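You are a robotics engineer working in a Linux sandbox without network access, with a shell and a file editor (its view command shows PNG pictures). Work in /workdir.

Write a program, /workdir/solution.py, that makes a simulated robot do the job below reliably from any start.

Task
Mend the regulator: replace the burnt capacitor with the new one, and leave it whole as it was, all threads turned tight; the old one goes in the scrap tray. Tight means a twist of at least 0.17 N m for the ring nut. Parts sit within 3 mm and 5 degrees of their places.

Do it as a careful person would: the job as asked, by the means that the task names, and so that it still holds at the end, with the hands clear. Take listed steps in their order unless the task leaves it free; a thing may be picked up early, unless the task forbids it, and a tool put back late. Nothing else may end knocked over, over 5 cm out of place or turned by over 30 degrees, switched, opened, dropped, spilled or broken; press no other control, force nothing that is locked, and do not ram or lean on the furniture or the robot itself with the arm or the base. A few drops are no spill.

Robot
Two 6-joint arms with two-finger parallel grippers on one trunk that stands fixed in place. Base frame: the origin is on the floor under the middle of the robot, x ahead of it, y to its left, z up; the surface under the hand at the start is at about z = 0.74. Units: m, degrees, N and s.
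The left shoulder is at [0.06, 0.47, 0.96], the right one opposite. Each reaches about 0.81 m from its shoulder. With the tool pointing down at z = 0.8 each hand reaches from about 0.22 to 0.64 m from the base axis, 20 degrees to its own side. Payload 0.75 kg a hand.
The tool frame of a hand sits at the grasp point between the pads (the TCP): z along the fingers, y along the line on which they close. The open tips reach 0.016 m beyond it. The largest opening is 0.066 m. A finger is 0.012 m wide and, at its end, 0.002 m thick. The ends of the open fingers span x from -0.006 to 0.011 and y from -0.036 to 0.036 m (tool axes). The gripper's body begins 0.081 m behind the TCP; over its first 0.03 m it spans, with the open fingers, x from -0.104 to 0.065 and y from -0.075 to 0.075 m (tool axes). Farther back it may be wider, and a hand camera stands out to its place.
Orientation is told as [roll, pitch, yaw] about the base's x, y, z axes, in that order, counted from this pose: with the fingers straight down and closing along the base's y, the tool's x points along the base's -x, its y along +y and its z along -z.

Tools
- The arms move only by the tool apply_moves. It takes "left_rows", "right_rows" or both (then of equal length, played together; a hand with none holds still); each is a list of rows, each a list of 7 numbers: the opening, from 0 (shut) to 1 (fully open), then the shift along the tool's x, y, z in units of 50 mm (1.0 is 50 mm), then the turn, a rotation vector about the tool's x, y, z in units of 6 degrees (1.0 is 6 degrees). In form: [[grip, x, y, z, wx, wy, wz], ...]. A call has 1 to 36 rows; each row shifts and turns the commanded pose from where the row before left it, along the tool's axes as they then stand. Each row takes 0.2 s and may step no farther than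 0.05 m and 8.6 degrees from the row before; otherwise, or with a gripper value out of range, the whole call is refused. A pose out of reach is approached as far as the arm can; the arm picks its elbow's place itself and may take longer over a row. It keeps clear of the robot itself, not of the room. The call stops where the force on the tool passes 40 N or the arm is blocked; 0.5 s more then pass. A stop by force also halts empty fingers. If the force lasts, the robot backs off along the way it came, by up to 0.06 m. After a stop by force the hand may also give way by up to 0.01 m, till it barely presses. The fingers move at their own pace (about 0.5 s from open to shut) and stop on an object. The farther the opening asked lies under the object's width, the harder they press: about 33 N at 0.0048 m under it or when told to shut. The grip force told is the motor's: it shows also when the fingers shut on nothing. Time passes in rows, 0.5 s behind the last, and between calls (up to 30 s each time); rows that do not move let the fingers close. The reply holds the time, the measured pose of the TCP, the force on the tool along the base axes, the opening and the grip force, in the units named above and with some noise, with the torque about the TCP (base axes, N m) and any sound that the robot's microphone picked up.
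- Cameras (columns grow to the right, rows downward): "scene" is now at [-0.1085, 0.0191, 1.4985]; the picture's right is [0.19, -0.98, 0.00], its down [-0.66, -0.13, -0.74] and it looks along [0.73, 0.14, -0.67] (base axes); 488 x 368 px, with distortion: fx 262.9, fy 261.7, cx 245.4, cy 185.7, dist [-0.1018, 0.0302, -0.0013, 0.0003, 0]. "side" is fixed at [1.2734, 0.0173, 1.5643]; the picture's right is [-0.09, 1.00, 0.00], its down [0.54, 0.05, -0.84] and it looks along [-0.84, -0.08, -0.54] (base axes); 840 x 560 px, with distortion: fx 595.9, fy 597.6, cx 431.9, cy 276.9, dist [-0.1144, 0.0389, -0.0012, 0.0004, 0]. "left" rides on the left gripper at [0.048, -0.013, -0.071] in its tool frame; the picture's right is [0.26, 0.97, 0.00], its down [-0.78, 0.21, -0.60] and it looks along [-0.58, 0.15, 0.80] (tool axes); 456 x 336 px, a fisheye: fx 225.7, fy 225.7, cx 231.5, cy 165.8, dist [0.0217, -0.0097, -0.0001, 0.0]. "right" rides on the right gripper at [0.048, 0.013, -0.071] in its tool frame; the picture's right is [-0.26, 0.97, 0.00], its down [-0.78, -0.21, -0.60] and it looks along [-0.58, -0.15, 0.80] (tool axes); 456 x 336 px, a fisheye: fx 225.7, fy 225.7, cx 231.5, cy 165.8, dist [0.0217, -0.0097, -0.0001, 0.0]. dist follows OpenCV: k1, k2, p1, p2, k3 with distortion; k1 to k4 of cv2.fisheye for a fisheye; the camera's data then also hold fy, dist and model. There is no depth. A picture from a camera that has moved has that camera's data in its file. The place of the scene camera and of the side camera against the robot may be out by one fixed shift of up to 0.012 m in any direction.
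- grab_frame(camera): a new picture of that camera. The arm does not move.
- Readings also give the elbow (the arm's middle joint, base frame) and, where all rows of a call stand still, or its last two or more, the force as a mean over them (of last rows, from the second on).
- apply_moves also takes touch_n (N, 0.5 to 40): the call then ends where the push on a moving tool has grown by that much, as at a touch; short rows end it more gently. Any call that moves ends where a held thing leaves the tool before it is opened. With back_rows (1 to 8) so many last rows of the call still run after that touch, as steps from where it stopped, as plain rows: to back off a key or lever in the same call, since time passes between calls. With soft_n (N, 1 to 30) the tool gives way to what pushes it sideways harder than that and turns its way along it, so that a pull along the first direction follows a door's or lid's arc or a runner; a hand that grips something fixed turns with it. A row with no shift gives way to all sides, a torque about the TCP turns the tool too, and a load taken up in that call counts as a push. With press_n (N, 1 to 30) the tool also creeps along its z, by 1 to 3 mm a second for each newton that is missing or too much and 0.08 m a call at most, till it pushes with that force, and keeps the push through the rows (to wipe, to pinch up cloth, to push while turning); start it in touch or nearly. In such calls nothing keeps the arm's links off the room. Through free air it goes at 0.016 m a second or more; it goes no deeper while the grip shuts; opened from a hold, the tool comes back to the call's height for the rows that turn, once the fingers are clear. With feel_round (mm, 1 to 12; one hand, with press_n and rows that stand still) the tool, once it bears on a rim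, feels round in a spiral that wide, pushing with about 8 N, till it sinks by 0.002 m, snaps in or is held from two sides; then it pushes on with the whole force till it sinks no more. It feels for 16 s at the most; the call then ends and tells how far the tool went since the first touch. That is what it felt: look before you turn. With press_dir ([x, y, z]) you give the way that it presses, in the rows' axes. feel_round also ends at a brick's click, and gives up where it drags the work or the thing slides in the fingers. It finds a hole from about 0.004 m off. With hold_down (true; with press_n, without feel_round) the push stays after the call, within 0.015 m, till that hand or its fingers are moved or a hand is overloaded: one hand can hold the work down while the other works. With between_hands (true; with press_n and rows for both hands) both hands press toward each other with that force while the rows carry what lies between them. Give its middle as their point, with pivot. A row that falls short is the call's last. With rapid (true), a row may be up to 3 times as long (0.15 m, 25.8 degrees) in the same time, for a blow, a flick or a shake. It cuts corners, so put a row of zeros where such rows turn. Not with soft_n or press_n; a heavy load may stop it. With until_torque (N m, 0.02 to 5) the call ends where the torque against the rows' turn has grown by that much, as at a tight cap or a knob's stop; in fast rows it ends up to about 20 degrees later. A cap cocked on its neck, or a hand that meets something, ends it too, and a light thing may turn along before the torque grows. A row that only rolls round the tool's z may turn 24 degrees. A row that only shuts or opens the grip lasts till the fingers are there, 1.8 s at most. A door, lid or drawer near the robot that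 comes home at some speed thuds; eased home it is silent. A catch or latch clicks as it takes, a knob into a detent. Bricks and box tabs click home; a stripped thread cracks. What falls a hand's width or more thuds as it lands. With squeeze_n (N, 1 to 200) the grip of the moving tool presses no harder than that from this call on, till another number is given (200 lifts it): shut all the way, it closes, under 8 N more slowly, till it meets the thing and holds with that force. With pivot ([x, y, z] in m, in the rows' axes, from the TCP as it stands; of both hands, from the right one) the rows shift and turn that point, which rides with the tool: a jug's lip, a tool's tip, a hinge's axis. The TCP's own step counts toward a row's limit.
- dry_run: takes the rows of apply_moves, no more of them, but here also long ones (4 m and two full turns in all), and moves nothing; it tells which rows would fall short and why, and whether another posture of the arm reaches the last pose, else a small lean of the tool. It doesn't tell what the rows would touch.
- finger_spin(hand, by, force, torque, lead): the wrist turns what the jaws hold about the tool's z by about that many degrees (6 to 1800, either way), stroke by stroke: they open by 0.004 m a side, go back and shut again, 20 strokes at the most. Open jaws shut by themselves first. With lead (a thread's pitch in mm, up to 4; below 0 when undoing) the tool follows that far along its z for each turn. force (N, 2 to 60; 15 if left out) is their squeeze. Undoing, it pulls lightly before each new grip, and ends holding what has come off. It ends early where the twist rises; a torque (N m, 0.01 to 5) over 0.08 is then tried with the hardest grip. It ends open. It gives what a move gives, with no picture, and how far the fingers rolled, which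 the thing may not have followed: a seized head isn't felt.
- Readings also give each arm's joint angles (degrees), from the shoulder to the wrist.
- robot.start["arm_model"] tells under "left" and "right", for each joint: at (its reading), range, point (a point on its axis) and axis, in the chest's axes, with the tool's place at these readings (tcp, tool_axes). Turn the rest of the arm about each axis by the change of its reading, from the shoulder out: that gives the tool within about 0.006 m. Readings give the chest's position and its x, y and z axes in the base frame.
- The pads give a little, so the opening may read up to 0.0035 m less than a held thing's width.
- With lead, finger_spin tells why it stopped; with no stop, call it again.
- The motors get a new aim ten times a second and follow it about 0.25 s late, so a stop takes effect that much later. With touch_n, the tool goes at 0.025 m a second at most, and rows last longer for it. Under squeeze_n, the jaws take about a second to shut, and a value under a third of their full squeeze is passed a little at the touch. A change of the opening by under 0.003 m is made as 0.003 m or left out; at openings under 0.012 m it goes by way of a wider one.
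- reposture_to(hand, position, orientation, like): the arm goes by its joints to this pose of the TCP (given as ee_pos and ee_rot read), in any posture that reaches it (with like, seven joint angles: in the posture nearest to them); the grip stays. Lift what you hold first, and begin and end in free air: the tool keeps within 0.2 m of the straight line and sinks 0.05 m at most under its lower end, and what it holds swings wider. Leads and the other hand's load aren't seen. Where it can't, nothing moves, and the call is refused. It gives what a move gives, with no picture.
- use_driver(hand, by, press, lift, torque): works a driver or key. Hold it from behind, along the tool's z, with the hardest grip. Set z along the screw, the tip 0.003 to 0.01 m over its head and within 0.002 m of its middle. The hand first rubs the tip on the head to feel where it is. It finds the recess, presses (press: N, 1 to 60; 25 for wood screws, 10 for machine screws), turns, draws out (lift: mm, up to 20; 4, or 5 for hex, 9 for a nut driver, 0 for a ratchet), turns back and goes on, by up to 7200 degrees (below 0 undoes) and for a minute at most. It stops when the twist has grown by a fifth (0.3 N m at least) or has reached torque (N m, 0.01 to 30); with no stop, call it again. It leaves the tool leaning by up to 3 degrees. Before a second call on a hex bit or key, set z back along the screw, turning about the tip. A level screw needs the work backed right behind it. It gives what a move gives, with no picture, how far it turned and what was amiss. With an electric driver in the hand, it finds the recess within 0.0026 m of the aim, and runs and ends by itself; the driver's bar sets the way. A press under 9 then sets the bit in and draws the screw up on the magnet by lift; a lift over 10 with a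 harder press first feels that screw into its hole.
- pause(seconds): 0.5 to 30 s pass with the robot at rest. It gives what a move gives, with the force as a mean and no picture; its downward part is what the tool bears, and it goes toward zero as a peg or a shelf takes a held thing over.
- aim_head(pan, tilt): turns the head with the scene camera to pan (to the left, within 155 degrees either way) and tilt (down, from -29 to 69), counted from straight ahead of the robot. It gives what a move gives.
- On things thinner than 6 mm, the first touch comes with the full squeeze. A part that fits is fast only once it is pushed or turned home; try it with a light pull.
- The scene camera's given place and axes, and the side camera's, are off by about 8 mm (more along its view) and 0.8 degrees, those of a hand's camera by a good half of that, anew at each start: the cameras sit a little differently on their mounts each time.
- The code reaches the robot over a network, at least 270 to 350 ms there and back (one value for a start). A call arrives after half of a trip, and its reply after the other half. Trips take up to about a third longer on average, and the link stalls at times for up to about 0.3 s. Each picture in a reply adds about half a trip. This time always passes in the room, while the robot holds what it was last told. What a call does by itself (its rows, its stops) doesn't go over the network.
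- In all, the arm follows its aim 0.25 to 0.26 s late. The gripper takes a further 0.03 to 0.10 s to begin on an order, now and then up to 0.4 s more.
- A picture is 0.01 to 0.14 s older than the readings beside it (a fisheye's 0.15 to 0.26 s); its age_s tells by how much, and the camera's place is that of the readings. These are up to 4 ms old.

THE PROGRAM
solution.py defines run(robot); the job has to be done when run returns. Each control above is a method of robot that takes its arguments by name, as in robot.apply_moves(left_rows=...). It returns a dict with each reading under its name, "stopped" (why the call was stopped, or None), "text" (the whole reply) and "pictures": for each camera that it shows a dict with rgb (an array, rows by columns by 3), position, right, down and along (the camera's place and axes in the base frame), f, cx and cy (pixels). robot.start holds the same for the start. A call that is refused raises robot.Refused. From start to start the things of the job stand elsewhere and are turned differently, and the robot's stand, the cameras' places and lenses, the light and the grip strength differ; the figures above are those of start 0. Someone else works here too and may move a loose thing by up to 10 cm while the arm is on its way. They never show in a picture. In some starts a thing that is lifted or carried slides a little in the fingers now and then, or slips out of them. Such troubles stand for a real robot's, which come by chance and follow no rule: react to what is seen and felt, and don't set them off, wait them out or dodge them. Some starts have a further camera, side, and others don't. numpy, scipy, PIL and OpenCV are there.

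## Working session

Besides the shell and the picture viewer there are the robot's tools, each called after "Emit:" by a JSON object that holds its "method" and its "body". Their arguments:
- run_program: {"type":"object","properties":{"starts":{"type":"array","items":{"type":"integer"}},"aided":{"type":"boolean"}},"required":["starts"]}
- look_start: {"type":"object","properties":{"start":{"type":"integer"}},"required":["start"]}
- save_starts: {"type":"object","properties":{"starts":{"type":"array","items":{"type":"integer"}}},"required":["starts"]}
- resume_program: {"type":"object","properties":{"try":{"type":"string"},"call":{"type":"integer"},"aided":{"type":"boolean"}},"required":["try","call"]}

Start 0 reads:
time_s: 0.0
left_ee_pos: [0.3513, 0.3656, 1.0546]
left_ee_rot: [0.2, 0.6, -0.1]
left_wrist_force: [-0.1, 0.1, 0.1]
left_ft_torque: [-0.01, 0.04, -0.03]
left_width: 0.066
left_grasp_force: 0.2
left_joint angles: [19.7, -9.0, 0.0, 101.1, 0.0, 88.6, 19.6]
left_elbow: [0.071, 0.466, 1.266]
right_ee_pos: [0.2888, 0.0058, 1.0365]
right_ee_rot: [-0.9, 0.4, 0.2]
right_wrist_force: [0.7, 0.9, 0.6]
right_ft_torque: [0.01, 0.0, 0.02]
right_width: 0.066
right_grasp_force: 0.2
right_joint angles: [64.3, 42.7, 0.0, 28.6, 0.0, 109.7, 64.1]
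right_elbow: [0.1669, -0.2469, 1.1401]
chest position: [-0.0002, -0.0001, 0.96]
chest axes: [[1.0, 0.0, 0.0], [0.0, 1.0, 0.0], [0.0, 0.0, 1.0]]
head pan, tilt: [11.0, 41.9]
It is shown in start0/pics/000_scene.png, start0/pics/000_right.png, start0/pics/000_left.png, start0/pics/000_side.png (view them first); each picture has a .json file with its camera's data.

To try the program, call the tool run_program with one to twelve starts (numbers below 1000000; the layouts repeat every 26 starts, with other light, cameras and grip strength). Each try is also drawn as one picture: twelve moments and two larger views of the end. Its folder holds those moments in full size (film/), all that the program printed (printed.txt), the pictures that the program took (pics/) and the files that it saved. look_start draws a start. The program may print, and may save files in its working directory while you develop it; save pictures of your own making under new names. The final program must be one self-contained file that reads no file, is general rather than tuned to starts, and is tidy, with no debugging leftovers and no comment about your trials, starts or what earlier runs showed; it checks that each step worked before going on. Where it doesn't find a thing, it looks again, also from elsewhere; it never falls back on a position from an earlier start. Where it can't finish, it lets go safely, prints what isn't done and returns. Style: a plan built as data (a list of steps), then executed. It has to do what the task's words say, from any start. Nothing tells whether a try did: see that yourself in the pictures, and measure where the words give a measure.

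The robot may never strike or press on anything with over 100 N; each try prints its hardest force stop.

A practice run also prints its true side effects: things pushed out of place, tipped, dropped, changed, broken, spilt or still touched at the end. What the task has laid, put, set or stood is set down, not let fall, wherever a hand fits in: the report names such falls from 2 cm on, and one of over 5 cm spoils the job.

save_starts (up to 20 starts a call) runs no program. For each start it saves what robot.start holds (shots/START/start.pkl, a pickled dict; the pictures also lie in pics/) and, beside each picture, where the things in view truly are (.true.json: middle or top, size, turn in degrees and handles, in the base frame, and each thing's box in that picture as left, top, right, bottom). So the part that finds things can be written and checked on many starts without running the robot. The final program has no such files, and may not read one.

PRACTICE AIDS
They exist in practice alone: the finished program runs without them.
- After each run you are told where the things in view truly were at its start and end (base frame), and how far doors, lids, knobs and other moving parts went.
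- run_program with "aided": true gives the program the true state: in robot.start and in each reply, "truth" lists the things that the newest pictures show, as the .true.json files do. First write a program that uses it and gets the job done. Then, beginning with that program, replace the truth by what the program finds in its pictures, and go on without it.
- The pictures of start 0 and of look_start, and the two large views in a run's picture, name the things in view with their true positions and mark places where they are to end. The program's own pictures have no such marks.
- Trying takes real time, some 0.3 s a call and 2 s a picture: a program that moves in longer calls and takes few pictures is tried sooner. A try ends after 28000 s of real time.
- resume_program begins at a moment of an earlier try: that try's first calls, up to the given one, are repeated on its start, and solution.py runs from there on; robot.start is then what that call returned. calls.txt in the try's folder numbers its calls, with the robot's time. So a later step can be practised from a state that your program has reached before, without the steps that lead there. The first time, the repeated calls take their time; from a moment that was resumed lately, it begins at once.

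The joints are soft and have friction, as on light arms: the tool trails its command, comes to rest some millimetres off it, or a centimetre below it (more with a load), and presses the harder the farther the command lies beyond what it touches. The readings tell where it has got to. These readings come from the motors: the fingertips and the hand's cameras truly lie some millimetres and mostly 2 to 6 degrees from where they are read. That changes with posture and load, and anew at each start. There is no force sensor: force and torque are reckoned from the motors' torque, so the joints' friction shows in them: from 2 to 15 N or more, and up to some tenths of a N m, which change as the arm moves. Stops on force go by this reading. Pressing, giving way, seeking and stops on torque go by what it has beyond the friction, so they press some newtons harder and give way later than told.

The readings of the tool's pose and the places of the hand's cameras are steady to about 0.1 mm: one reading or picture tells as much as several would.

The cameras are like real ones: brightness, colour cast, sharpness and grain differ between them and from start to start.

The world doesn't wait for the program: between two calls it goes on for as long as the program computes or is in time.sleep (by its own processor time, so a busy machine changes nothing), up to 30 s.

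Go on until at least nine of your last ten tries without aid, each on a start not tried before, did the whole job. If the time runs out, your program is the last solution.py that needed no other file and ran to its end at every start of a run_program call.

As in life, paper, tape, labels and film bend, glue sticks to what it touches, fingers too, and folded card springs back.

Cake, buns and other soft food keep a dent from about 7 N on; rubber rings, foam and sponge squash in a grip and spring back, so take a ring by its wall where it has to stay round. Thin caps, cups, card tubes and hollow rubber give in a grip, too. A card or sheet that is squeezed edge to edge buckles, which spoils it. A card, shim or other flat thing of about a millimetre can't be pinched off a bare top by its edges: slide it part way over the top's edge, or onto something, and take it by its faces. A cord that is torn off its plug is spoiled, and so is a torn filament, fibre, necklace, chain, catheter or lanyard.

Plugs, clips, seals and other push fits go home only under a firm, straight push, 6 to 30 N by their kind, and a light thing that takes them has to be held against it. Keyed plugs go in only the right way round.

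```bash
cd /workdir; ls -laR . | head -50; cat start0/pics/*.json; nproc; python3 -c "import numpy, scipy, cv2, PIL; print(numpy.__version__, scipy.__version__, cv2.__version__, PIL.__version__)"
```

```text
.:
total 16
drwxr-xr-x  4 agent agent 4096 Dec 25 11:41 .
drwxr-xr-x 22 root  root  4096 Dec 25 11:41 ..
drwxr-xr-x  2 agent agent 4096 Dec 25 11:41 pics
drwxr-xr-x  3 agent agent 4096 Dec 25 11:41 start0

./pics:
total 8
drwxr-xr-x 2 agent agent 4096 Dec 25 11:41 .
drwxr-xr-x 4 agent agent 4096 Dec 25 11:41 ..

./start0:
total 12
drwxr-xr-x 3 agent agent 4096 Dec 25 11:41 .
drwxr-xr-x 4 agent agent 4096 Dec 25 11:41 ..
drwxr-xr-x 2 agent agent 4096 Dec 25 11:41 pics

./start0/pics:
total 1308
drwxr-xr-x 2 agent agent   4096 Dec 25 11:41 .
drwxr-xr-x 3 agent agent   4096 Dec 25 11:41 ..
-rw-r--r-- 1 agent agent    271 Jan  1  1970 000_left.json
-rw-r--r-- 1 agent agent 214917 Jan  1  1970 000_left.png
-rw-r--r-- 1 agent agent    272 Jan  1  1970 000_right.json
-rw-r--r-- 1 agent agent 192412 Jan  1  1970 000_right.png
-rw-r--r-- 1 agent agent    277 Jan  1  1970 000_scene.json
-rw-r--r-- 1 agent agent 288472 Jan  1  1970 000_scene.png
-rw-r--r-- 1 agent agent    276 Jan  1  1970 000_side.json
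-rw-r--r-- 1 agent agent 611976 Jan  1  1970 000_side.png
{"position": [0.3042, 0.3521, 1.1262], "right": [-0.2546, 0.9671, 0.0069], "down": [0.7827, 0.2018, 0.5887], "along": [0.568, 0.1552, -0.8083], "f": 225.7, "cx": 231.5, "cy": 165.8, "fy": 225.7, "dist": [0.0217, -0.0097, -0.0001, 0.0], "model": "fisheye", "age_s": 0.164}{"position": [0.2427, 0.0188, 1.1061], "right": [0.253, 0.9673, -0.017], "down": [0.7809, -0.1938, 0.5938], "along": [0.5712, -0.1636, -0.8044], "f": 225.7, "cx": 231.5, "cy": 165.8, "fy": 225.7, "dist": [0.0217, -0.0097, -0.0001, 0.0], "model": "fisheye", "age_s": 0.207}{"position": [-0.1085, 0.0191, 1.4985], "right": [0.1908, -0.9816, 0.0], "down": [-0.6559, -0.1275, -0.744], "along": [0.7304, 0.1419, -0.6681], "f": 262.9, "cx": 245.4, "cy": 185.7, "fy": 261.7, "dist": [-0.1018, 0.0302, -0.0013, 0.0003, 0], "model": "radial", "age_s": 0.043}{"position": [1.2734, 0.0173, 1.5643], "right": [-0.0928, 0.9957, 0.0], "down": [0.5418, 0.0505, -0.839], "along": [-0.8353, -0.0778, -0.5442], "f": 595.9, "cx": 431.9, "cy": 276.9, "fy": 597.6, "dist": [-0.1144, 0.0389, -0.0012, 0.0004, 0], "model": "radial", "age_s": 0.058}2
2.3.5 1.16.1 4.12.0 12.3.0
```

View /workdir/start0/pics/000_scene.png

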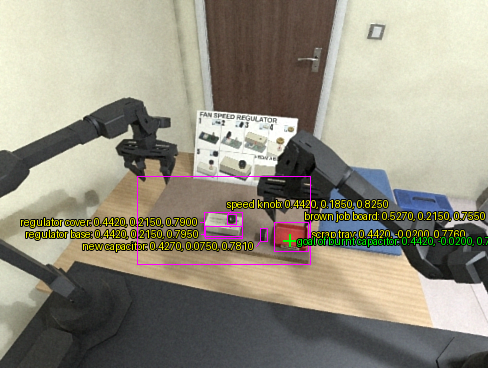

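View /workdir/start0/pics/000_right.png

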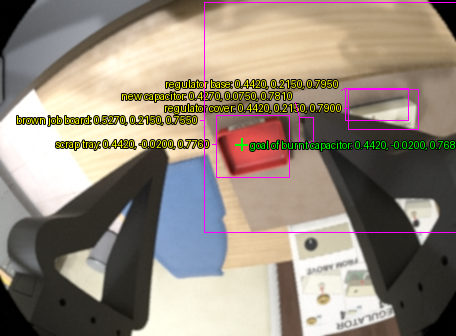

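View /workdir/start0/pics/000_left.png

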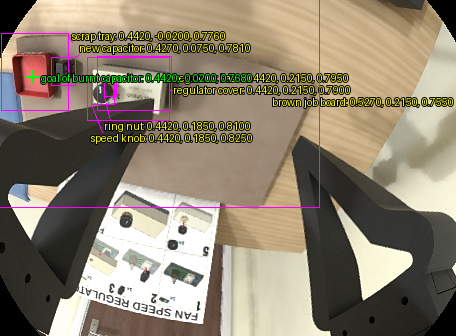

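View /workdir/start0/pics/000_side.png

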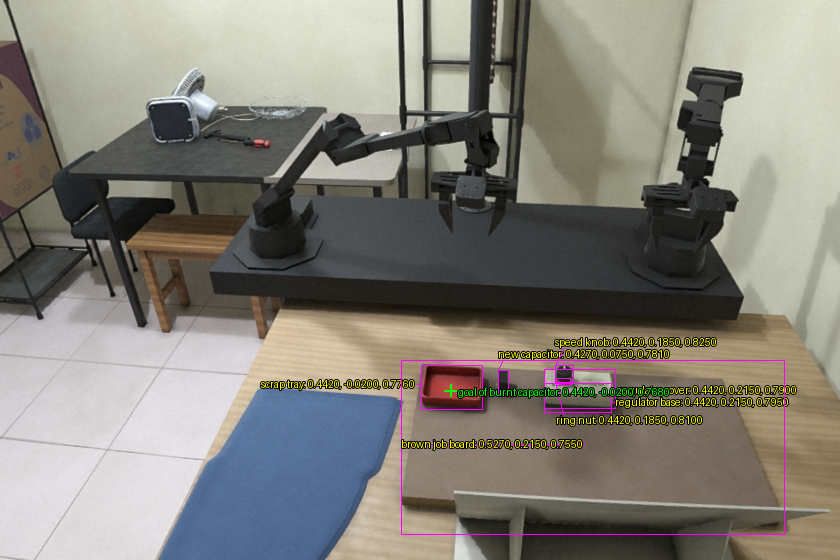

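Emit:
{"method": "save_starts", "body": {"starts": [0,1,2,3,4,5,6,7,8,9,10,11,12]}}

```text
shots/0: start.pkl, pics/000_scene.true.json, pics/000_right.true.json, pics/000_left.true.json, pics/000_side.true.json
shots/1: start.pkl, pics/000_scene.true.json, pics/000_right.true.json, pics/000_left.true.json, pics/000_side.true.json
shots/2: start.pkl, pics/000_scene.true.json, pics/000_right.true.json, pics/000_left.true.json, pics/000_side.true.json
shots/3: start.pkl, pics/000_scene.true.json, pics/000_right.true.json, pics/000_left.true.json, pics/000_side.true.json
shots/4: start.pkl, pics/000_scene.true.json, pics/000_right.true.json, pics/000_left.true.json, pics/000_side.true.json
shots/5: start.pkl, pics/000_scene.true.json, pics/000_right.true.json, pics/000_left.true.json, pics/000_side.true.json
shots/6: start.pkl, pics/000_scene.true.json, pics/000_right.true.json, pics/000_left.true.json, pics/000_side.true.json
shots/7: start.pkl, pics/000_scene.true.json, pics/000_right.true.json, pics/000_left.true.json, pics/000_side.true.json
shots/8: start.pkl, pics/000_scene.true.json, pics/000_right.true.json, pics/000_left.true.json, pics/000_side.true.json
shots/9: start.pkl, pics/000_scene.true.json, pics/000_right.true.json, pics/000_left.true.json, pics/000_side.true.json
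shots/10: start.pkl, pics/000_scene.true.json, pics/000_right.true.json, pics/000_left.true.json, pics/000_side.true.json
shots/11: start.pkl, pics/000_scene.true.json, pics/000_right.true.json, pics/000_left.true.json, pics/000_side.true.json
shots/12: start.pkl, pics/000_scene.true.json, pics/000_right.true.json, pics/000_left.true.json, pics/000_side.true.json
```

```bash
cd /workdir; ls -R shots/0; cat shots/0/pics/000_scene.true.json; echo; cat shots/0/pics/000_left.true.json; echo; python3 -c "
import pickle
d=pickle.load(open('shots/0/start.pkl','rb'))
for k,v in d.items():
    if k=='pictures':
        for c,p in v.items(): print(c,{a:(b if a!='rgb' else b.shape) for a,b in p.items()})
    else: print(k,':',v)
"
```

```text
shots/0:
pics
start.pkl

shots/0/pics:
000_left.json
000_left.png
000_left.true.json
000_right.json
000_right.png
000_right.true.json
000_scene.json
000_scene.png
000_scene.true.json
000_side.json
000_side.png
000_side.true.json
{"time_s": 0.0, "things": [{"name": "regulator cover", "centre": [0.442, 0.215, 0.79], "size": [0.12, 0.058, 0.031], "yaw": -90.0, "tilt": 0, "foot_top_z": [0.775, 0.806], "box": [204, 212, 242, 236]}, {"name": "new capacitor", "centre": [0.427, 0.075, 0.781], "size": [0.018, 0.036, 0.031], "yaw": -90.0, "tilt": 0, "foot_top_z": [0.766, 0.797], "box": [260, 228, 267, 241]}, {"name": "ring nut", "centre": [0.442, 0.185, 0.81], "size": [0.025, 0.025, 0.009], "yaw": -90.0, "tilt": 0, "foot_top_z": [0.806, 0.815]}, {"name": "speed knob", "centre": [0.442, 0.185, 0.825], "size": [0.03, 0.03, 0.016], "yaw": -90.0, "tilt": 0, "foot_top_z": [0.817, 0.833], "box": [227, 214, 236, 224]}, {"name": "scrap tray", "top": [0.442, -0.02, 0.768], "size": [0.104, 0.084], "yaw": -90.0}, {"name": "scrap tray", "centre": [0.442, -0.02, 0.776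], "size": [0.11, 0.09, 0.025], "yaw": -90.0, "tilt": 0, "foot_top_z": [0.764, 0.789], "box": [274, 222, 308, 251]}, {"name": "regulator base", "centre": [0.442, 0.215, 0.795], "size": [0.12, 0.058, 0.062], "yaw": -90.0, "tilt": 0, "foot_top_z": [0.764, 0.826], "box": [205, 226, 242, 238]}, {"name": "brown job board", "centre": [0.527, 0.215, 0.755], "size": [0.6, 0.32, 0.031], "yaw": -90.0, "tilt": 0, "foot_top_z": [0.74, 0.771], "box": [137, 176, 310, 264]}]}
{"time_s": 0.0, "things": [{"name": "regulator cover", "centre": [0.442, 0.215, 0.79], "size": [0.12, 0.058, 0.031], "yaw": -90.0, "tilt": 0, "foot_top_z": [0.775, 0.806], "box": [87, 57, 169, 120]}, {"name": "new capacitor", "centre": [0.427, 0.075, 0.781], "size": [0.018, 0.036, 0.031], "yaw": -90.0, "tilt": 0, "foot_top_z": [0.766, 0.797], "box": [51, 57, 75, 85]}, {"name": "ring nut", "centre": [0.442, 0.185, 0.81], "size": [0.025, 0.025, 0.009], "yaw": -90.0, "tilt": 0, "foot_top_z": [0.806, 0.815], "box": [104, 81, 116, 96]}, {"name": "speed knob", "centre": [0.442, 0.185, 0.825], "size": [0.03, 0.03, 0.016], "yaw": -90.0, "tilt": 0, "foot_top_z": [0.817, 0.833], "box": [91, 81, 114, 104]}, {"name": "scrap tray", "top": [0.442, -0.02, 0.768], "size": [0.104, 0.084], "yaw": -90.0}, {"name": "scrap tray", "centre": [0.442, -0.02, 0.776], "size": [0.11, 0.09, 0.025], "yaw": -90.0, "tilt": 0, "foot_top_z": [0.764, 0.789], "box": [1, 33, 68, 110]}, {"name": "regulator base", "centre": [0.442, 0.215, 0.795], "size": [0.12, 0.058, 0.062], "yaw": -90.0, "tilt": 0, "foot_top_z": [0.764, 0.826], "box": [97, 56, 171, 110]}, {"name": "brown job board", "centre": [0.527, 0.215, 0.755], "size": [0.6, 0.32, 0.031], "yaw": -90.0, "tilt": 0, "foot_top_z": [0.74, 0.771], "box": [-4, -7, 319, 207]}]}
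stopped : None
text : time_s: 0.0
left_ee_pos: [0.3513, 0.3656, 1.0546]
left_ee_rot: [0.2, 0.6, -0.1]
left_wrist_force: [-0.1, 0.1, 0.1]
left_ft_torque: [-0.01, 0.04, -0.03]
left_width: 0.066
left_grasp_force: 0.2
left_joint angles: [19.7, -9.0, 0.0, 101.1, 0.0, 88.6, 19.6]
left_elbow: [0.071, 0.466, 1.266]
right_ee_pos: [0.2888, 0.0058, 1.0365]
right_ee_rot: [-0.9, 0.4, 0.2]
right_wrist_force: [0.7, 0.9, 0.6]
right_ft_torque: [0.01, 0.0, 0.02]
right_width: 0.066
right_grasp_force: 0.2
right_joint angles: [64.3, 42.7, 0.0, 28.6, 0.0, 109.7, 64.1]
right_elbow: [0.1669, -0.2469, 1.1401]
chest position: [-0.0002, -0.0001, 0.96]
chest axes: [[1.0, 0.0, 0.0], [0.0, 1.0, 0.0], [0.0, 0.0, 1.0]]
head pan, tilt: [11.0, 41.9]
time_s : 0.0
left_ee_pos : [0.3513, 0.3656, 1.0546]
left_ee_rot : [0.2, 0.6, -0.1]
left_wrist_force : [-0.1, 0.1, 0.1]
left_ft_torque : [-0.01, 0.04, -0.03]
left_width : 0.066
left_grasp_force : 0.2
left_joint angles : [19.7, -9.0, 0.0, 101.1, 0.0, 88.6, 19.6]
left_elbow : [0.071, 0.466, 1.266]
right_ee_pos : [0.2888, 0.0058, 1.0365]
right_ee_rot : [-0.9, 0.4, 0.2]
right_wrist_force : [0.7, 0.9, 0.6]
right_ft_torque : [0.01, 0.0, 0.02]
right_width : 0.066
right_grasp_force : 0.2
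right_joint angles : [64.3, 42.7, 0.0, 28.6, 0.0, 109.7, 64.1]
right_elbow : [0.1669, -0.2469, 1.1401]
chest position : [-0.0002, -0.0001, 0.96]
chest axes : [[1.0, 0.0, 0.0], [0.0, 1.0, 0.0], [0.0, 0.0, 1.0]]
head pan, tilt : [11.0, 41.9]
scene {'position': array([-0.1085,  0.0191,  1.4985]), 'right': array([ 0.1908, -0.9816,  0.    ]), 'down': array([-0.6559, -0.1275, -0.744 ]), 'along': array([ 0.7304,  0.1419, -0.6681]), 'f': 262.9, 'cx': 245.4, 'cy': 185.7, 'fy': 261.7, 'dist': array([-0.1018,  0.0302, -0.0013,  0.0003,  0.    ]), 'model': 'radial', 'age_s': 0.043, 'rgb': (368, 488, 3)}
right {'position': array([0.2427, 0.0188, 1.1061]), 'right': array([ 0.253 ,  0.9673, -0.017 ]), 'down': array([ 0.7809, -0.1938,  0.5938]), 'along': array([ 0.5712, -0.1636, -0.8044]), 'f': 225.7, 'cx': 231.5, 'cy': 165.8, 'fy': 225.7, 'dist': array([ 0.0217, -0.0097, -0.0001,  0.    ]), 'model': 'fisheye', 'age_s': 0.207, 'rgb': (336, 456, 3)}
left {'position': array([0.3042, 0.3521, 1.1262]), 'right': array([-0.2546,  0.9671,  0.0069]), 'down': array([0.7827, 0.2018, 0.5887]), 'along': array([ 0.568 ,  0.1552, -0.8083]), 'f': 225.7, 'cx': 231.5, 'cy': 165.8, 'fy': 225.7, 'dist': array([ 0.0217, -0.0097, -0.0001,  0.    ]), 'model': 'fisheye', 'age_s': 0.164, 'rgb': (336, 456, 3)}
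side {'position': array([1.2734, 0.0173, 1.5643]), 'right': array([-0.0928,  0.9957,  0.    ]), 'down': array([ 0.5418,  0.0505, -0.839 ]), 'along': array([-0.8353, -0.0778, -0.5442]), 'f': 595.9, 'cx': 431.9, 'cy': 276.9, 'fy': 597.6, 'dist': array([-0.1144,  0.0389, -0.0012,  0.0004,  0.    ]), 'model': 'radial', 'age_s': 0.058, 'rgb': (560, 840, 3)}
arm_model : {'left': {'at': [19.73, -8.97, 0.0, 101.11, -0.01, 88.57, 19.62], 'range': [[-175.0, 175.0], [-104.0, 70.0], [0.0, 0.0], [2.0, 178.0], [-175.0, 175.0], [-105.0, 126.0], [-175.0, 175.0]], 'point': [[0.06, 0.47, -0.048], [0.06, 0.47, 0.0], [0.06, 0.47, 0.0], [0.0713, 0.4659, 0.3056], [0.2595, 0.3985, 0.2981], [0.3535, 0.3647, 0.2944], [0.3523, 0.3652, 0.1897]], 'axis': [[0.0, 0.0, -1.0], [0.3376, 0.9413, 0.0], [0.0, 0.0, 0.0], [0.3376, 0.9413, 0.0], [-0.9406, 0.3374, 0.0374], [0.3376, 0.9413, 0.0001], [0.0118, -0.0043, 0.9999]], 'slides': [False, False, False, False, False, False, False], 'tcp': [0.3513, 0.3656, 0.0947], 'tool_axes': [[-0.9999, 0.0012, 0.011], [0.0012, 1.0, 0.0043], [-0.011, 0.0043, -0.9999]]}, 'right': {'at': [64.31, 42.69, 0.0, 28.63, 0.03, 109.67, 64.1], 'range': [[-175.0, 175.0], [-104.0, 70.0], [0.0, 0.0], [2.0, 178.0], [-175.0, 175.0], [-105.0, 126.0], [-175.0, 175.0]], 'point': [[0.06, -0.47, -0.0481], [0.06, -0.47, 0.0], [0.06, -0.47, 0.0], [0.1671, -0.2472, 0.1801], [0.2493, -0.0765, 0.2442], [0.2903, 0.0089, 0.2762], [0.2895, 0.0073, 0.1715]], 'axis': [[0.0, 0.0, 1.0], [-0.9012, 0.4334, 0.0], [0.0, 0.0, 0.0], [-0.9012, 0.4334, 0.0], [0.4106, 0.8537, 0.3202], [-0.9012, 0.4333, 0.0004], [-0.0079, -0.0155, -0.9998]], 'slides': [False, False, False, False, False, False, False], 'tcp': [0.2888, 0.0058, 0.0765], 'tool_axes': [[-1.0, -0.0029, 0.0072], [-0.0031, 0.9999, -0.0155], [-0.0071, -0.0155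, -0.9999]]}}
```

Emit:
{"method": "save_starts", "body": {"starts": [13,14,15,16,17,18,19,20,21,22,23,24,25]}}

```text
shots/13: start.pkl, pics/000_scene.true.json, pics/000_right.true.json, pics/000_left.true.json, pics/000_side.true.json
shots/14: start.pkl, pics/000_scene.true.json, pics/000_right.true.json, pics/000_left.true.json, pics/000_side.true.json
shots/15: start.pkl, pics/000_scene.true.json, pics/000_right.true.json, pics/000_left.true.json, pics/000_side.true.json
shots/16: start.pkl, pics/000_scene.true.json, pics/000_right.true.json, pics/000_left.true.json, pics/000_side.true.json
shots/17: start.pkl, pics/000_scene.true.json, pics/000_right.true.json, pics/000_left.true.json, pics/000_side.true.json
shots/18: start.pkl, pics/000_scene.true.json, pics/000_right.true.json, pics/000_left.true.json, pics/000_side.true.json
shots/19: start.pkl, pics/000_scene.true.json, pics/000_right.true.json, pics/000_left.true.json, pics/000_side.true.json
shots/20: start.pkl, pics/000_scene.true.json, pics/000_right.true.json, pics/000_left.true.json, pics/000_side.true.json
shots/21: start.pkl, pics/000_scene.true.json, pics/000_right.true.json, pics/000_left.true.json, pics/000_side.true.json
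shots/22: start.pkl, pics/000_scene.true.json, pics/000_right.true.json, pics/000_left.true.json, pics/000_side.true.json
shots/23: start.pkl, pics/000_scene.true.json, pics/000_right.true.json, pics/000_left.true.json, pics/000_side.true.json
shots/24: start.pkl, pics/000_scene.true.json, pics/000_right.true.json, pics/000_left.true.json, pics/000_side.true.json
shots/25: start.pkl, pics/000_scene.true.json, pics/000_right.true.json, pics/000_left.true.json, pics/000_side.true.json
```

```bash
cd /workdir; python3 -c "
import pickle,json,glob
for s in range(26):
    d=pickle.load(open(f'shots/{s}/start.pkl','rb'))
    t=json.load(open(f'shots/{s}/pics/000_scene.true.json'))['things']
    print(s, list(d['pictures']), 'L',d['left_ee_pos'],d['left_ee_rot'],'R',d['right_ee_pos'],d['right_ee_rot'], d['head pan, tilt'], d['chest position'], d['arm_model']['left']['point'][1], d['arm_model']['right']['point'][1])
    for x in t:
        if 'centre' in x: print('    ',x['name'],x['centre'],x['size'],x['yaw'],x['foot_top_z'])
"
```

```text
0 ['scene', 'right', 'left', 'side'] L [0.3513, 0.3656, 1.0546] [0.2, 0.6, -0.1] R [0.2888, 0.0058, 1.0365] [-0.9, 0.4, 0.2] [11.0, 41.9] [-0.0002, -0.0001, 0.96] [0.06, 0.47, 0.0] [0.06, -0.47, 0.0]
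     regulator cover [0.442, 0.215, 0.79] [0.12, 0.058, 0.031] -90.0 [0.775, 0.806]
     new capacitor [0.427, 0.075, 0.781] [0.018, 0.036, 0.031] -90.0 [0.766, 0.797]
     ring nut [0.442, 0.185, 0.81] [0.025, 0.025, 0.009] -90.0 [0.806, 0.815]
     speed knob [0.442, 0.185, 0.825] [0.03, 0.03, 0.016] -90.0 [0.817, 0.833]
     scrap tray [0.442, -0.02, 0.776] [0.11, 0.09, 0.025] -90.0 [0.764, 0.789]
     regulator base [0.442, 0.215, 0.795] [0.12, 0.058, 0.062] -90.0 [0.764, 0.826]
     brown job board [0.527, 0.215, 0.755] [0.6, 0.32, 0.031] -90.0 [0.74, 0.771]
1 ['scene', 'right', 'left', 'side'] L [0.3402, 0.0905, 0.9777] [0.7, 0.7, -0.3] R [0.3779, -0.1748, 0.9786] [-0.5, 0.6, 0.1] [-2.7, 59.6] [-0.0001, 0.0001, 0.9599] [0.06, 0.47, 0.0] [0.06, -0.47, 0.0]
     regulator cover [0.442, 0.015, 0.79] [0.12, 0.058, 0.031] -90.0 [0.775, 0.806]
     new capacitor [0.427, -0.125, 0.781] [0.018, 0.036, 0.031] -90.0 [0.766, 0.797]
     ring nut [0.442, -0.015, 0.81] [0.025, 0.025, 0.009] -90.0 [0.806, 0.815]
     speed knob [0.442, -0.015, 0.825] [0.03, 0.03, 0.016] -90.0 [0.817, 0.833]
     scrap tray [0.442, -0.22, 0.776] [0.11, 0.09, 0.025] -90.0 [0.764, 0.789]
     regulator base [0.442, 0.015, 0.795] [0.12, 0.058, 0.062] -90.0 [0.764, 0.826]
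     brown job board [0.527, 0.015, 0.755] [0.6, 0.32, 0.031] -90.0 [0.74, 0.771]
2 ['scene', 'right', 'left', 'side'] L [0.4027, 0.3198, 1.0453] [0.2, 0.8, -0.1] R [0.3419, -0.0845, 0.9981] [-0.7, 0.6, 0.2] [9.9, 54.3] [0.0, -0.0001, 0.96] [0.06, 0.47, 0.0] [0.06, -0.47, 0.0]
     regulator cover [0.492, 0.165, 0.79] [0.12, 0.058, 0.031] -90.0 [0.775, 0.806]
     new capacitor [0.477, 0.025, 0.781] [0.018, 0.036, 0.031] -90.0 [0.766, 0.797]
     ring nut [0.492, 0.135, 0.81] [0.025, 0.025, 0.009] -90.0 [0.806, 0.815]
     speed knob [0.492, 0.135, 0.825] [0.03, 0.03, 0.016] -90.0 [0.817, 0.833]
     scrap tray [0.492, -0.07, 0.776] [0.11, 0.09, 0.025] -90.0 [0.764, 0.789]
     regulator base [0.492, 0.165, 0.795] [0.12, 0.058, 0.062] -90.0 [0.764, 0.826]
     brown job board [0.577, 0.165, 0.755] [0.6, 0.32, 0.031] -90.0 [0.74, 0.771]
3 ['scene', 'right', 'left', 'side'] L [0.3671, 0.1983, 1.0305] [0.7, 0.6, -0.3] R [0.3441, -0.0734, 0.9771] [-0.8, 0.6, 0.3] [-7.9, 58.2] [-0.0, -0.0002, 0.9601] [0.06, 0.47, 0.0] [0.06, -0.47, 0.0]
     regulator cover [0.492, 0.115, 0.79] [0.12, 0.058, 0.031] -90.0 [0.775, 0.806]
     new capacitor [0.477, -0.025, 0.781] [0.018, 0.036, 0.031] -90.0 [0.766, 0.797]
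     speed knob [0.492, 0.085, 0.825] [0.03, 0.03, 0.016] -90.0 [0.817, 0.833]
     scrap tray [0.492, -0.12, 0.776] [0.11, 0.09, 0.025] -90.0 [0.764, 0.789]
     regulator base [0.492, 0.115, 0.795] [0.12, 0.058, 0.062] -90.0 [0.764, 0.826]
     brown job board [0.577, 0.115, 0.755] [0.6, 0.32, 0.031] -90.0 [0.74, 0.771]
4 ['scene', 'right', 'left', 'side'] L [0.3141, 0.1621, 1.0819] [0.7, 0.6, -0.2] R [0.2805, -0.0677, 1.0495] [-0.8, 0.5, 0.3] [-13.2, 40.3] [0.0001, -0.0001, 0.9598] [0.06, 0.47, 0.0] [0.06, -0.47, 0.0]
     regulator cover [0.442, 0.115, 0.79] [0.12, 0.058, 0.031] -90.0 [0.775, 0.806]
     new capacitor [0.427, -0.025, 0.781] [0.018, 0.036, 0.031] -90.0 [0.766, 0.797]
     speed knob [0.442, 0.085, 0.825] [0.03, 0.03, 0.016] -90.0 [0.817, 0.833]
     scrap tray [0.442, -0.12, 0.776] [0.11, 0.09, 0.025] -90.0 [0.764, 0.789]
     regulator base [0.442, 0.115, 0.795] [0.12, 0.058, 0.062] -90.0 [0.764, 0.826]
     brown job board [0.527, 0.115, 0.755] [0.6, 0.32, 0.031] -90.0 [0.74, 0.771]
5 ['scene', 'right', 'left', 'side'] L [0.3984, 0.3394, 1.0777] [0.4, 0.8, -0.1] R [0.28, -0.0678, 1.0642] [-0.8, 0.5, 0.3] [13.1, 54.5] [-0.0001, 0.0, 0.96] [0.06, 0.47, 0.0] [0.06, -0.47, 0.0]
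     regulator cover [0.492, 0.165, 0.79] [0.12, 0.058, 0.031] -90.0 [0.775, 0.806]
     new capacitor [0.477, 0.025, 0.781] [0.018, 0.036, 0.031] -90.0 [0.766, 0.797]
     speed knob [0.492, 0.135, 0.825] [0.03, 0.03, 0.016] -90.0 [0.817, 0.833]
     scrap tray [0.492, -0.07, 0.776] [0.11, 0.09, 0.025] -90.0 [0.764, 0.789]
     regulator base [0.492, 0.165, 0.795] [0.12, 0.058, 0.062] -90.0 [0.764, 0.826]
     brown job board [0.577, 0.165, 0.755] [0.6, 0.32, 0.031] -90.0 [0.74, 0.771]
6 ['scene', 'right', 'left', 'side'] L [0.3917, 0.3787, 1.0808] [0.1, 0.8, -0.1] R [0.3433, -0.0769, 0.9771] [-0.8, 0.6, 0.3] [0.3, 34.3] [-0.0, 0.0, 0.96] [0.06, 0.47, 0.0] [0.06, -0.47, 0.0]
     regulator cover [0.542, 0.215, 0.79] [0.12, 0.058, 0.031] -90.0 [0.775, 0.806]
     new capacitor [0.527, 0.075, 0.781] [0.018, 0.036, 0.031] -90.0 [0.766, 0.797]
     ring nut [0.542, 0.185, 0.81] [0.025, 0.025, 0.009] -90.0 [0.806, 0.815]
     speed knob [0.542, 0.185, 0.825] [0.03, 0.03, 0.016] -90.0 [0.817, 0.833]
     scrap tray [0.542, -0.02, 0.776] [0.11, 0.09, 0.025] -90.0 [0.764, 0.789]
     regulator base [0.542, 0.215, 0.795] [0.12, 0.058, 0.062] -90.0 [0.764, 0.826]
     brown job board [0.627, 0.215, 0.755] [0.6, 0.32, 0.031] -90.0 [0.74, 0.771]
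7 ['scene', 'right', 'left', 'side'] L [0.2963, 0.1934, 1.0999] [0.6, 0.6, 0.0] R [0.2828, -0.0578, 1.0547] [-0.8, 0.4, 0.3] [10.7, 49.6] [0.0, -0.0001, 0.9599] [0.06, 0.47, 0.0] [0.06, -0.47, 0.0]
     regulator cover [0.442, 0.165, 0.79] [0.12, 0.058, 0.031] -90.0 [0.775, 0.806]
     new capacitor [0.427, 0.025, 0.781] [0.018, 0.036, 0.031] -90.0 [0.766, 0.797]
     speed knob [0.442, 0.135, 0.825] [0.03, 0.03, 0.016] -90.0 [0.817, 0.833]
     scrap tray [0.442, -0.07, 0.776] [0.11, 0.09, 0.025] -90.0 [0.764, 0.789]
     regulator base [0.442, 0.165, 0.795] [0.12, 0.058, 0.062] -90.0 [0.764, 0.826]
     brown job board [0.527, 0.165, 0.755] [0.6, 0.32, 0.031] -90.0 [0.74, 0.771]
8 ['scene', 'right', 'left', 'side'] L [0.3272, 0.2603, 1.1006] [0.4, 0.5, -0.2] R [0.3488, -0.0498, 0.977] [-0.9, 0.6, 0.2] [2.2, 53.9] [0.0002, -0.0003, 0.9601] [0.06, 0.47, 0.0] [0.06, -0.47, 0.0]
     regulator cover [0.542, 0.165, 0.79] [0.12, 0.058, 0.031] -90.0 [0.775, 0.806]
     new capacitor [0.527, 0.025, 0.781] [0.018, 0.036, 0.031] -90.0 [0.766, 0.797]
     speed knob [0.542, 0.135, 0.825] [0.03, 0.03, 0.016] -90.0 [0.817, 0.833]
     scrap tray [0.542, -0.07, 0.776] [0.11, 0.09, 0.025] -90.0 [0.764, 0.789]
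     regulator base [0.542, 0.165, 0.795] [0.12, 0.058, 0.062] -90.0 [0.764, 0.826]
     brown job board [0.627, 0.165, 0.755] [0.6, 0.32, 0.031] -90.0 [0.74, 0.771]
9 ['scene', 'right', 'left', 'side'] L [0.3714, 0.1906, 1.0247] [0.6, 0.6, -0.1] R [0.3338, -0.1126, 1.019] [-0.6, 0.4, 0.2] [1.5, 61.4] [-0.0001, 0.0001, 0.9601] [0.06, 0.47, 0.0] [0.06, -0.47, 0.0]
     regulator cover [0.492, 0.115, 0.79] [0.12, 0.058, 0.031] -90.0 [0.775, 0.806]
     new capacitor [0.477, -0.025, 0.781] [0.018, 0.036, 0.031] -90.0 [0.766, 0.797]
     speed knob [0.492, 0.085, 0.825] [0.03, 0.03, 0.016] -90.0 [0.817, 0.833]
     regulator base [0.492, 0.115, 0.795] [0.12, 0.058, 0.062] -90.0 [0.764, 0.826]
     scrap tray [0.492, -0.12, 0.776] [0.11, 0.09, 0.025] -90.0 [0.764, 0.789]
     brown job board [0.577, 0.115, 0.755] [0.6, 0.32, 0.031] -90.0 [0.74, 0.771]
10 ['scene', 'right', 'left', 'side'] L [0.3344, 0.1121, 1.0138] [0.6, 0.5, -0.1] R [0.3317, -0.1182, 0.978] [-0.8, 0.6, 0.3] [-1.9, 47.9] [-0.0001, 0.0, 0.9602] [0.06, 0.47, 0.0] [0.06, -0.47, 0.0]
     regulator cover [0.442, 0.065, 0.79] [0.12, 0.058, 0.031] -90.0 [0.775, 0.806]
     new capacitor [0.427, -0.075, 0.781] [0.018, 0.036, 0.031] -90.0 [0.766, 0.797]
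     speed knob [0.442, 0.035, 0.825] [0.03, 0.03, 0.016] -90.0 [0.817, 0.833]
     scrap tray [0.442, -0.17, 0.776] [0.11, 0.09, 0.025] -90.0 [0.764, 0.789]
     regulator base [0.442, 0.065, 0.795] [0.12, 0.058, 0.062] -90.0 [0.764, 0.826]
     brown job board [0.527, 0.065, 0.755] [0.6, 0.32, 0.031] -90.0 [0.74, 0.771]
11 ['scene', 'right', 'left', 'side'] L [0.2629, 0.1208, 1.0871] [0.7, 0.4, -0.2] R [0.3434, -0.0757, 0.9774] [-0.8, 0.7, 0.2] [-9.8, 59.8] [-0.0002, -0.0, 0.96] [0.06, 0.47, 0.0] [0.06, -0.47, 0.0]
     regulator cover [0.442, 0.115, 0.79] [0.12, 0.058, 0.031] -90.0 [0.775, 0.806]
     new capacitor [0.427, -0.025, 0.781] [0.018, 0.036, 0.031] -90.0 [0.766, 0.797]
     ring nut [0.442, 0.085, 0.81] [0.025, 0.025, 0.009] -90.0 [0.806, 0.815]
     speed knob [0.442, 0.085, 0.825] [0.03, 0.03, 0.016] -90.0 [0.817, 0.833]
     scrap tray [0.442, -0.12, 0.776] [0.11, 0.09, 0.025] -90.0 [0.764, 0.789]
     regulator base [0.442, 0.115, 0.795] [0.12, 0.058, 0.062] -90.0 [0.764, 0.826]
     brown job board [0.527, 0.115, 0.755] [0.6, 0.32, 0.031] -90.0 [0.74, 0.771]
12 ['scene', 'right', 'left', 'side'] L [0.3233, 0.2646, 1.0757] [0.4, 0.6, -0.1] R [0.345, -0.0687, 0.9775] [-0.7, 0.5, 0.4] [10.3, 53.9] [-0.0, 0.0, 0.96] [0.06, 0.47, 0.0] [0.06, -0.47, 0.0]
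     regulator cover [0.542, 0.215, 0.79] [0.12, 0.058, 0.031] -90.0 [0.775, 0.806]
     new capacitor [0.527, 0.075, 0.781] [0.018, 0.036, 0.031] -90.0 [0.766, 0.797]
     speed knob [0.542, 0.185, 0.825] [0.03, 0.03, 0.016] -90.0 [0.817, 0.833]
     scrap tray [0.542, -0.02, 0.776] [0.11, 0.09, 0.025] -90.0 [0.764, 0.789]
     regulator base [0.542, 0.215, 0.795] [0.12, 0.058, 0.062] -90.0 [0.764, 0.826]
     brown job board [0.627, 0.215, 0.755] [0.6, 0.32, 0.031] -90.0 [0.74, 0.771]
13 ['scene', 'right', 'left', 'side'] L [0.3309, 0.2957, 1.0518] [0.3, 0.7, 0.0] R [0.3488, -0.0503, 1.0032] [-0.7, 0.6, 0.3] [-0.2, 55.1] [0.0001, 0.0, 0.9599] [0.06, 0.47, 0.0] [0.06, -0.47, 0.0]
     regulator cover [0.442, 0.165, 0.79] [0.12, 0.058, 0.031] -90.0 [0.775, 0.806]
     new capacitor [0.427, 0.025, 0.781] [0.018, 0.036, 0.031] -90.0 [0.766, 0.797]
     ring nut [0.442, 0.135, 0.81] [0.025, 0.025, 0.009] -90.0 [0.806, 0.815]
     speed knob [0.442, 0.135, 0.825] [0.03, 0.03, 0.016] -90.0 [0.817, 0.833]
     scrap tray [0.442, -0.07, 0.776] [0.11, 0.09, 0.025] -90.0 [0.764, 0.789]
     regulator base [0.442, 0.165, 0.795] [0.12, 0.058, 0.062] -90.0 [0.764, 0.826]
     brown job board [0.527, 0.165, 0.755] [0.6, 0.32, 0.031] -90.0 [0.74, 0.771]
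14 ['scene', 'right', 'left', 'side'] L [0.3063, 0.1774, 1.0931] [0.7, 0.5, -0.1] R [0.3368, -0.103, 0.9776] [-0.8, 0.6, 0.3] [11.7, 40.5] [-0.0, -0.0, 0.96] [0.06, 0.47, 0.0] [0.06, -0.47, 0.0]
     regulator cover [0.542, 0.165, 0.79] [0.12, 0.058, 0.031] -90.0 [0.775, 0.806]
     new capacitor [0.527, 0.025, 0.781] [0.018, 0.036, 0.031] -90.0 [0.766, 0.797]
     speed knob [0.542, 0.135, 0.825] [0.03, 0.03, 0.016] -90.0 [0.817, 0.833]
     scrap tray [0.542, -0.07, 0.776] [0.11, 0.09, 0.025] -90.0 [0.764, 0.789]
     regulator base [0.542, 0.165, 0.795] [0.12, 0.058, 0.062] -90.0 [0.764, 0.826]
15 ['scene', 'right', 'left', 'side'] L [0.2332, 0.6716, 1.0654] [-0.9, 0.8, 0.1] R [0.341, -0.0892, 1.0055] [-0.8, 0.5, 0.2] [-16.0, 38.0] [-0.0001, -0.0001, 0.96] [0.06, 0.47, 0.0] [0.06, -0.47, 0.0]
     regulator cover [0.492, 0.115, 0.79] [0.12, 0.058, 0.031] -90.0 [0.775, 0.806]
     new capacitor [0.477, -0.025, 0.781] [0.018, 0.036, 0.031] -90.0 [0.766, 0.797]
     speed knob [0.492, 0.085, 0.825] [0.03, 0.03, 0.016] -90.0 [0.817, 0.833]
     scrap tray [0.492, -0.12, 0.776] [0.11, 0.09, 0.025] -90.0 [0.764, 0.789]
     regulator base [0.492, 0.115, 0.795] [0.12, 0.058, 0.062] -90.0 [0.764, 0.826]
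     brown job board [0.577, 0.115, 0.755] [0.6, 0.32, 0.031] -90.0 [0.74, 0.771]
16 ['scene', 'right', 'left', 'side'] L [0.3313, 0.1221, 1.035] [0.8, 0.6, -0.2] R [0.3309, -0.1226, 1.0464] [-0.7, 0.6, 0.2] [-0.5, 52.4] [0.0, 0.0001, 0.9601] [0.06, 0.47, 0.0] [0.06, -0.47, 0.0]
     regulator cover [0.442, 0.065, 0.79] [0.12, 0.058, 0.031] -90.0 [0.775, 0.806]
     new capacitor [0.427, -0.075, 0.781] [0.018, 0.036, 0.031] -90.0 [0.766, 0.797]
     ring nut [0.442, 0.035, 0.81] [0.025, 0.025, 0.009] -90.0 [0.806, 0.815]
     speed knob [0.442, 0.035, 0.825] [0.03, 0.03, 0.016] -90.0 [0.817, 0.833]
     regulator base [0.442, 0.065, 0.795] [0.12, 0.058, 0.062] -90.0 [0.764, 0.826]
     scrap tray [0.442, -0.17, 0.776] [0.11, 0.09, 0.025] -90.0 [0.764, 0.789]
     brown job board [0.527, 0.065, 0.755] [0.6, 0.32, 0.031] -90.0 [0.74, 0.771]
17 ['scene', 'right', 'left', 'side'] L [0.3571, 0.2163, 1.0425] [0.6, 0.7, 0.0] R [0.2826, -0.0543, 1.0538] [-0.7, 0.4, 0.2] [8.9, 58.2] [0.0, 0.0, 0.9599] [0.06, 0.47, 0.0] [0.06, -0.47, 0.0]
     regulator cover [0.442, 0.115, 0.79] [0.12, 0.058, 0.031] -90.0 [0.775, 0.806]
     new capacitor [0.427, -0.025, 0.781] [0.018, 0.036, 0.031] -90.0 [0.766, 0.797]
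     speed knob [0.442, 0.085, 0.825] [0.03, 0.03, 0.016] -90.0 [0.817, 0.833]
     regulator base [0.442, 0.115, 0.795] [0.12, 0.058, 0.062] -90.0 [0.764, 0.826]
     scrap tray [0.442, -0.12, 0.776] [0.11, 0.09, 0.025] -90.0 [0.764, 0.789]
     brown job board [0.527, 0.115, 0.755] [0.6, 0.32, 0.031] -90.0 [0.74, 0.771]
18 ['scene', 'right', 'left', 'side'] L [0.356, 0.2192, 1.0687] [0.7, 0.6, -0.1] R [0.3389, -0.0941, 0.9774] [-0.8, 0.5, 0.2] [10.4, 40.3] [-0.0001, 0.0, 0.9601] [0.06, 0.47, 0.0] [0.06, -0.47, 0.0]
     regulator cover [0.492, 0.115, 0.79] [0.12, 0.058, 0.031] -90.0 [0.775, 0.806]
     new capacitor [0.477, -0.025, 0.781] [0.018, 0.036, 0.031] -90.0 [0.766, 0.797]
     ring nut [0.492, 0.085, 0.81] [0.025, 0.025, 0.009] -90.0 [0.806, 0.815]
     speed knob [0.492, 0.085, 0.825] [0.03, 0.03, 0.016] -90.0 [0.817, 0.833]
     scrap tray [0.492, -0.12, 0.776] [0.11, 0.09, 0.025] -90.0 [0.764, 0.789]
     regulator base [0.492, 0.115, 0.795] [0.12, 0.058, 0.062] -90.0 [0.764, 0.826]
     brown job board [0.577, 0.115, 0.755] [0.6, 0.32, 0.031] -90.0 [0.74, 0.771]
19 ['scene', 'right', 'left', 'side'] L [0.3859, 0.1562, 0.9778] [0.6, 0.7, -0.2] R [0.331, -0.1216, 1.0347] [-0.7, 0.6, 0.2] [1.1, 43.5] [0.0002, -0.0001, 0.96] [0.06, 0.47, 0.0] [0.06, -0.47, 0.0]
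     regulator cover [0.442, 0.065, 0.79] [0.12, 0.058, 0.031] -90.0 [0.775, 0.806]
     new capacitor [0.427, -0.075, 0.781] [0.018, 0.036, 0.031] -90.0 [0.766, 0.797]
     ring nut [0.442, 0.035, 0.81] [0.025, 0.025, 0.009] -90.0 [0.806, 0.815]
     speed knob [0.442, 0.035, 0.825] [0.03, 0.03, 0.016] -90.0 [0.817, 0.833]
     regulator base [0.442, 0.065, 0.795] [0.12, 0.058, 0.062] -90.0 [0.764, 0.826]
     brown job board [0.527, 0.065, 0.755] [0.6, 0.32, 0.031] -90.0 [0.74, 0.771]
     scrap tray [0.442, -0.17, 0.776] [0.11, 0.09, 0.025] -90.0 [0.764, 0.789]
     leaflet [0.797, 0.065, 0.873] [0.42, 0.193, 0.265] -90.0 [0.74, 1.005]
20 ['scene', 'right', 'left', 'side'] L [0.3132, 0.1644, 1.0368] [0.7, 0.5, -0.1] R [0.3461, -0.066, 1.0098] [-0.9, 0.6, 0.2] [3.4, 60.0] [0.0002, -0.0001, 0.9602] [0.06, 0.47, 0.0] [0.06, -0.47, 0.0]
     regulator cover [0.442, 0.115, 0.79] [0.12, 0.058, 0.031] -90.0 [0.775, 0.806]
     new capacitor [0.427, -0.025, 0.781] [0.018, 0.036, 0.031] -90.0 [0.766, 0.797]
     speed knob [0.442, 0.085, 0.825] [0.03, 0.03, 0.016] -90.0 [0.817, 0.833]
     scrap tray [0.442, -0.12, 0.776] [0.11, 0.09, 0.025] -90.0 [0.764, 0.789]
     regulator base [0.442, 0.115, 0.795] [0.12, 0.058, 0.062] -90.0 [0.764, 0.826]
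     brown job board [0.527, 0.115, 0.755] [0.6, 0.32, 0.031] -90.0 [0.74, 0.771]
21 ['scene', 'right', 'left', 'side'] L [0.3204, 0.1491, 1.0206] [0.7, 0.5, -0.1] R [0.3181, -0.1529, 1.0529] [-0.6, 0.6, 0.2] [-21.4, 49.8] [-0.0001, 0.0001, 0.96] [0.06, 0.47, 0.0] [0.06, -0.47, 0.0]
     regulator cover [0.442, 0.065, 0.79] [0.12, 0.058, 0.031] -90.0 [0.775, 0.806]
     new capacitor [0.427, -0.075, 0.781] [0.018, 0.036, 0.031] -90.0 [0.766, 0.797]
     ring nut [0.442, 0.035, 0.81] [0.025, 0.025, 0.009] -90.0 [0.806, 0.815]
     speed knob [0.442, 0.035, 0.825] [0.03, 0.03, 0.016] -90.0 [0.817, 0.833]
     regulator base [0.442, 0.065, 0.795] [0.12, 0.058, 0.062] -90.0 [0.764, 0.826]
     scrap tray [0.442, -0.17, 0.776] [0.11, 0.09, 0.025] -90.0 [0.764, 0.789]
     brown job board [0.527, 0.065, 0.755] [0.6, 0.32, 0.031] -90.0 [0.74, 0.771]
22 ['scene', 'right', 'left', 'side'] L [0.3995, 0.2507, 1.0219] [0.5, 0.7, -0.2] R [0.3351, -0.1075, 0.978] [-0.7, 0.5, 0.2] [10.6, 46.9] [0.0, -0.0002, 0.96] [0.06, 0.47, 0.0] [0.06, -0.47, 0.0]
     regulator cover [0.442, 0.115, 0.79] [0.12, 0.058, 0.031] -90.0 [0.775, 0.806]
     new capacitor [0.427, -0.025, 0.781] [0.018, 0.036, 0.031] -90.0 [0.766, 0.797]
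     ring nut [0.442, 0.085, 0.81] [0.025, 0.025, 0.009] -90.0 [0.806, 0.815]
     speed knob [0.442, 0.085, 0.825] [0.03, 0.03, 0.016] -90.0 [0.817, 0.833]
     scrap tray [0.442, -0.12, 0.776] [0.11, 0.09, 0.025] -90.0 [0.764, 0.789]
     regulator base [0.442, 0.115, 0.795] [0.12, 0.058, 0.062] -90.0 [0.764, 0.826]
     brown job board [0.527, 0.115, 0.755] [0.6, 0.32, 0.031] -90.0 [0.74, 0.771]
23 ['scene', 'right', 'left', 'side'] L [0.3624, 0.2062, 1.0248] [0.5, 0.7, -0.1] R [0.3893, -0.1469, 0.9778] [-0.5, 0.7, 0.1] [-8.2, 58.7] [-0.0, -0.0, 0.96] [0.06, 0.47, 0.0] [0.06, -0.47, 0.0]
     regulator cover [0.442, 0.065, 0.79] [0.12, 0.058, 0.031] -90.0 [0.775, 0.806]
     new capacitor [0.427, -0.075, 0.781] [0.018, 0.036, 0.031] -90.0 [0.766, 0.797]
     ring nut [0.442, 0.035, 0.81] [0.025, 0.025, 0.009] -90.0 [0.806, 0.815]
     speed knob [0.442, 0.035, 0.825] [0.03, 0.03, 0.016] -90.0 [0.817, 0.833]
     scrap tray [0.442, -0.17, 0.776] [0.11, 0.09, 0.025] -90.0 [0.764, 0.789]
     regulator base [0.442, 0.065, 0.795] [0.12, 0.058, 0.062] -90.0 [0.764, 0.826]
     brown job board [0.527, 0.065, 0.755] [0.6, 0.32, 0.031] -90.0 [0.74, 0.771]
24 ['scene', 'right', 'left', 'side'] L [0.2918, 0.1999, 1.101] [0.7, 0.5, -0.2] R [0.3354, -0.1077, 1.0118] [-0.8, 0.6, 0.3] [9.9, 44.3] [0.0, -0.0003, 0.9599] [0.06, 0.47, 0.0] [0.06, -0.47, 0.0]
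     regulator cover [0.442, 0.115, 0.79] [0.12, 0.058, 0.031] -90.0 [0.775, 0.806]
     new capacitor [0.427, -0.025, 0.781] [0.018, 0.036, 0.031] -90.0 [0.766, 0.797]
     ring nut [0.442, 0.085, 0.81] [0.025, 0.025, 0.009] -90.0 [0.806, 0.815]
     speed knob [0.442, 0.085, 0.825] [0.03, 0.03, 0.016] -90.0 [0.817, 0.833]
     scrap tray [0.442, -0.12, 0.776] [0.11, 0.09, 0.025] -90.0 [0.764, 0.789]
     regulator base [0.442, 0.115, 0.795] [0.12, 0.058, 0.062] -90.0 [0.764, 0.826]
     brown job board [0.527, 0.115, 0.755] [0.6, 0.32, 0.031] -90.0 [0.74, 0.771]
25 ['scene', 'right', 'left', 'side'] L [0.3402, 0.2422, 1.0993] [0.4, 0.7, -0.1] R [0.344, -0.074, 0.9773] [-0.8, 0.6, 0.3] [-17.0, 63.5] [0.0001, 0.0, 0.9599] [0.06, 0.47, 0.0] [0.06, -0.47, 0.0]
     regulator cover [0.442, 0.115, 0.79] [0.12, 0.058, 0.031] -90.0 [0.775, 0.806]
     new capacitor [0.427, -0.025, 0.781] [0.018, 0.036, 0.031] -90.0 [0.766, 0.797]
     ring nut [0.442, 0.085, 0.81] [0.025, 0.025, 0.009] -90.0 [0.806, 0.815]
     speed knob [0.442, 0.085, 0.825] [0.03, 0.03, 0.016] -90.0 [0.817, 0.833]
     scrap tray [0.442, -0.12, 0.776] [0.11, 0.09, 0.025] -90.0 [0.764, 0.789]
     regulator base [0.442, 0.115, 0.795] [0.12, 0.058, 0.062] -90.0 [0.764, 0.826]
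     brown job board [0.527, 0.115, 0.755] [0.6, 0.32, 0.031] -90.0 [0.74, 0.771]
```

```bash
cd /workdir; mkdir -p v; python3 -c "
import pickle,cv2,numpy as np
d=pickle.load(open('shots/0/start.pkl','rb'))
im=d['pictures']['scene']['rgb'][100:270,160:330]
cv2.imwrite('v/a.png',cv2.resize(im[:,:,::-1],None,fx=6,fy=6,interpolation=cv2.INTER_CUBIC))
ims=[pickle.load(open(f'shots/{s}/start.pkl','rb'))['pictures']['scene']['rgb'][:,:,::-1] for s in range(1,13)]
cv2.imwrite('v/b.png',np.vstack([np.hstack(ims[i*4:i*4+4]) for i in range(3)]))
"
```

```text
(no output)
```

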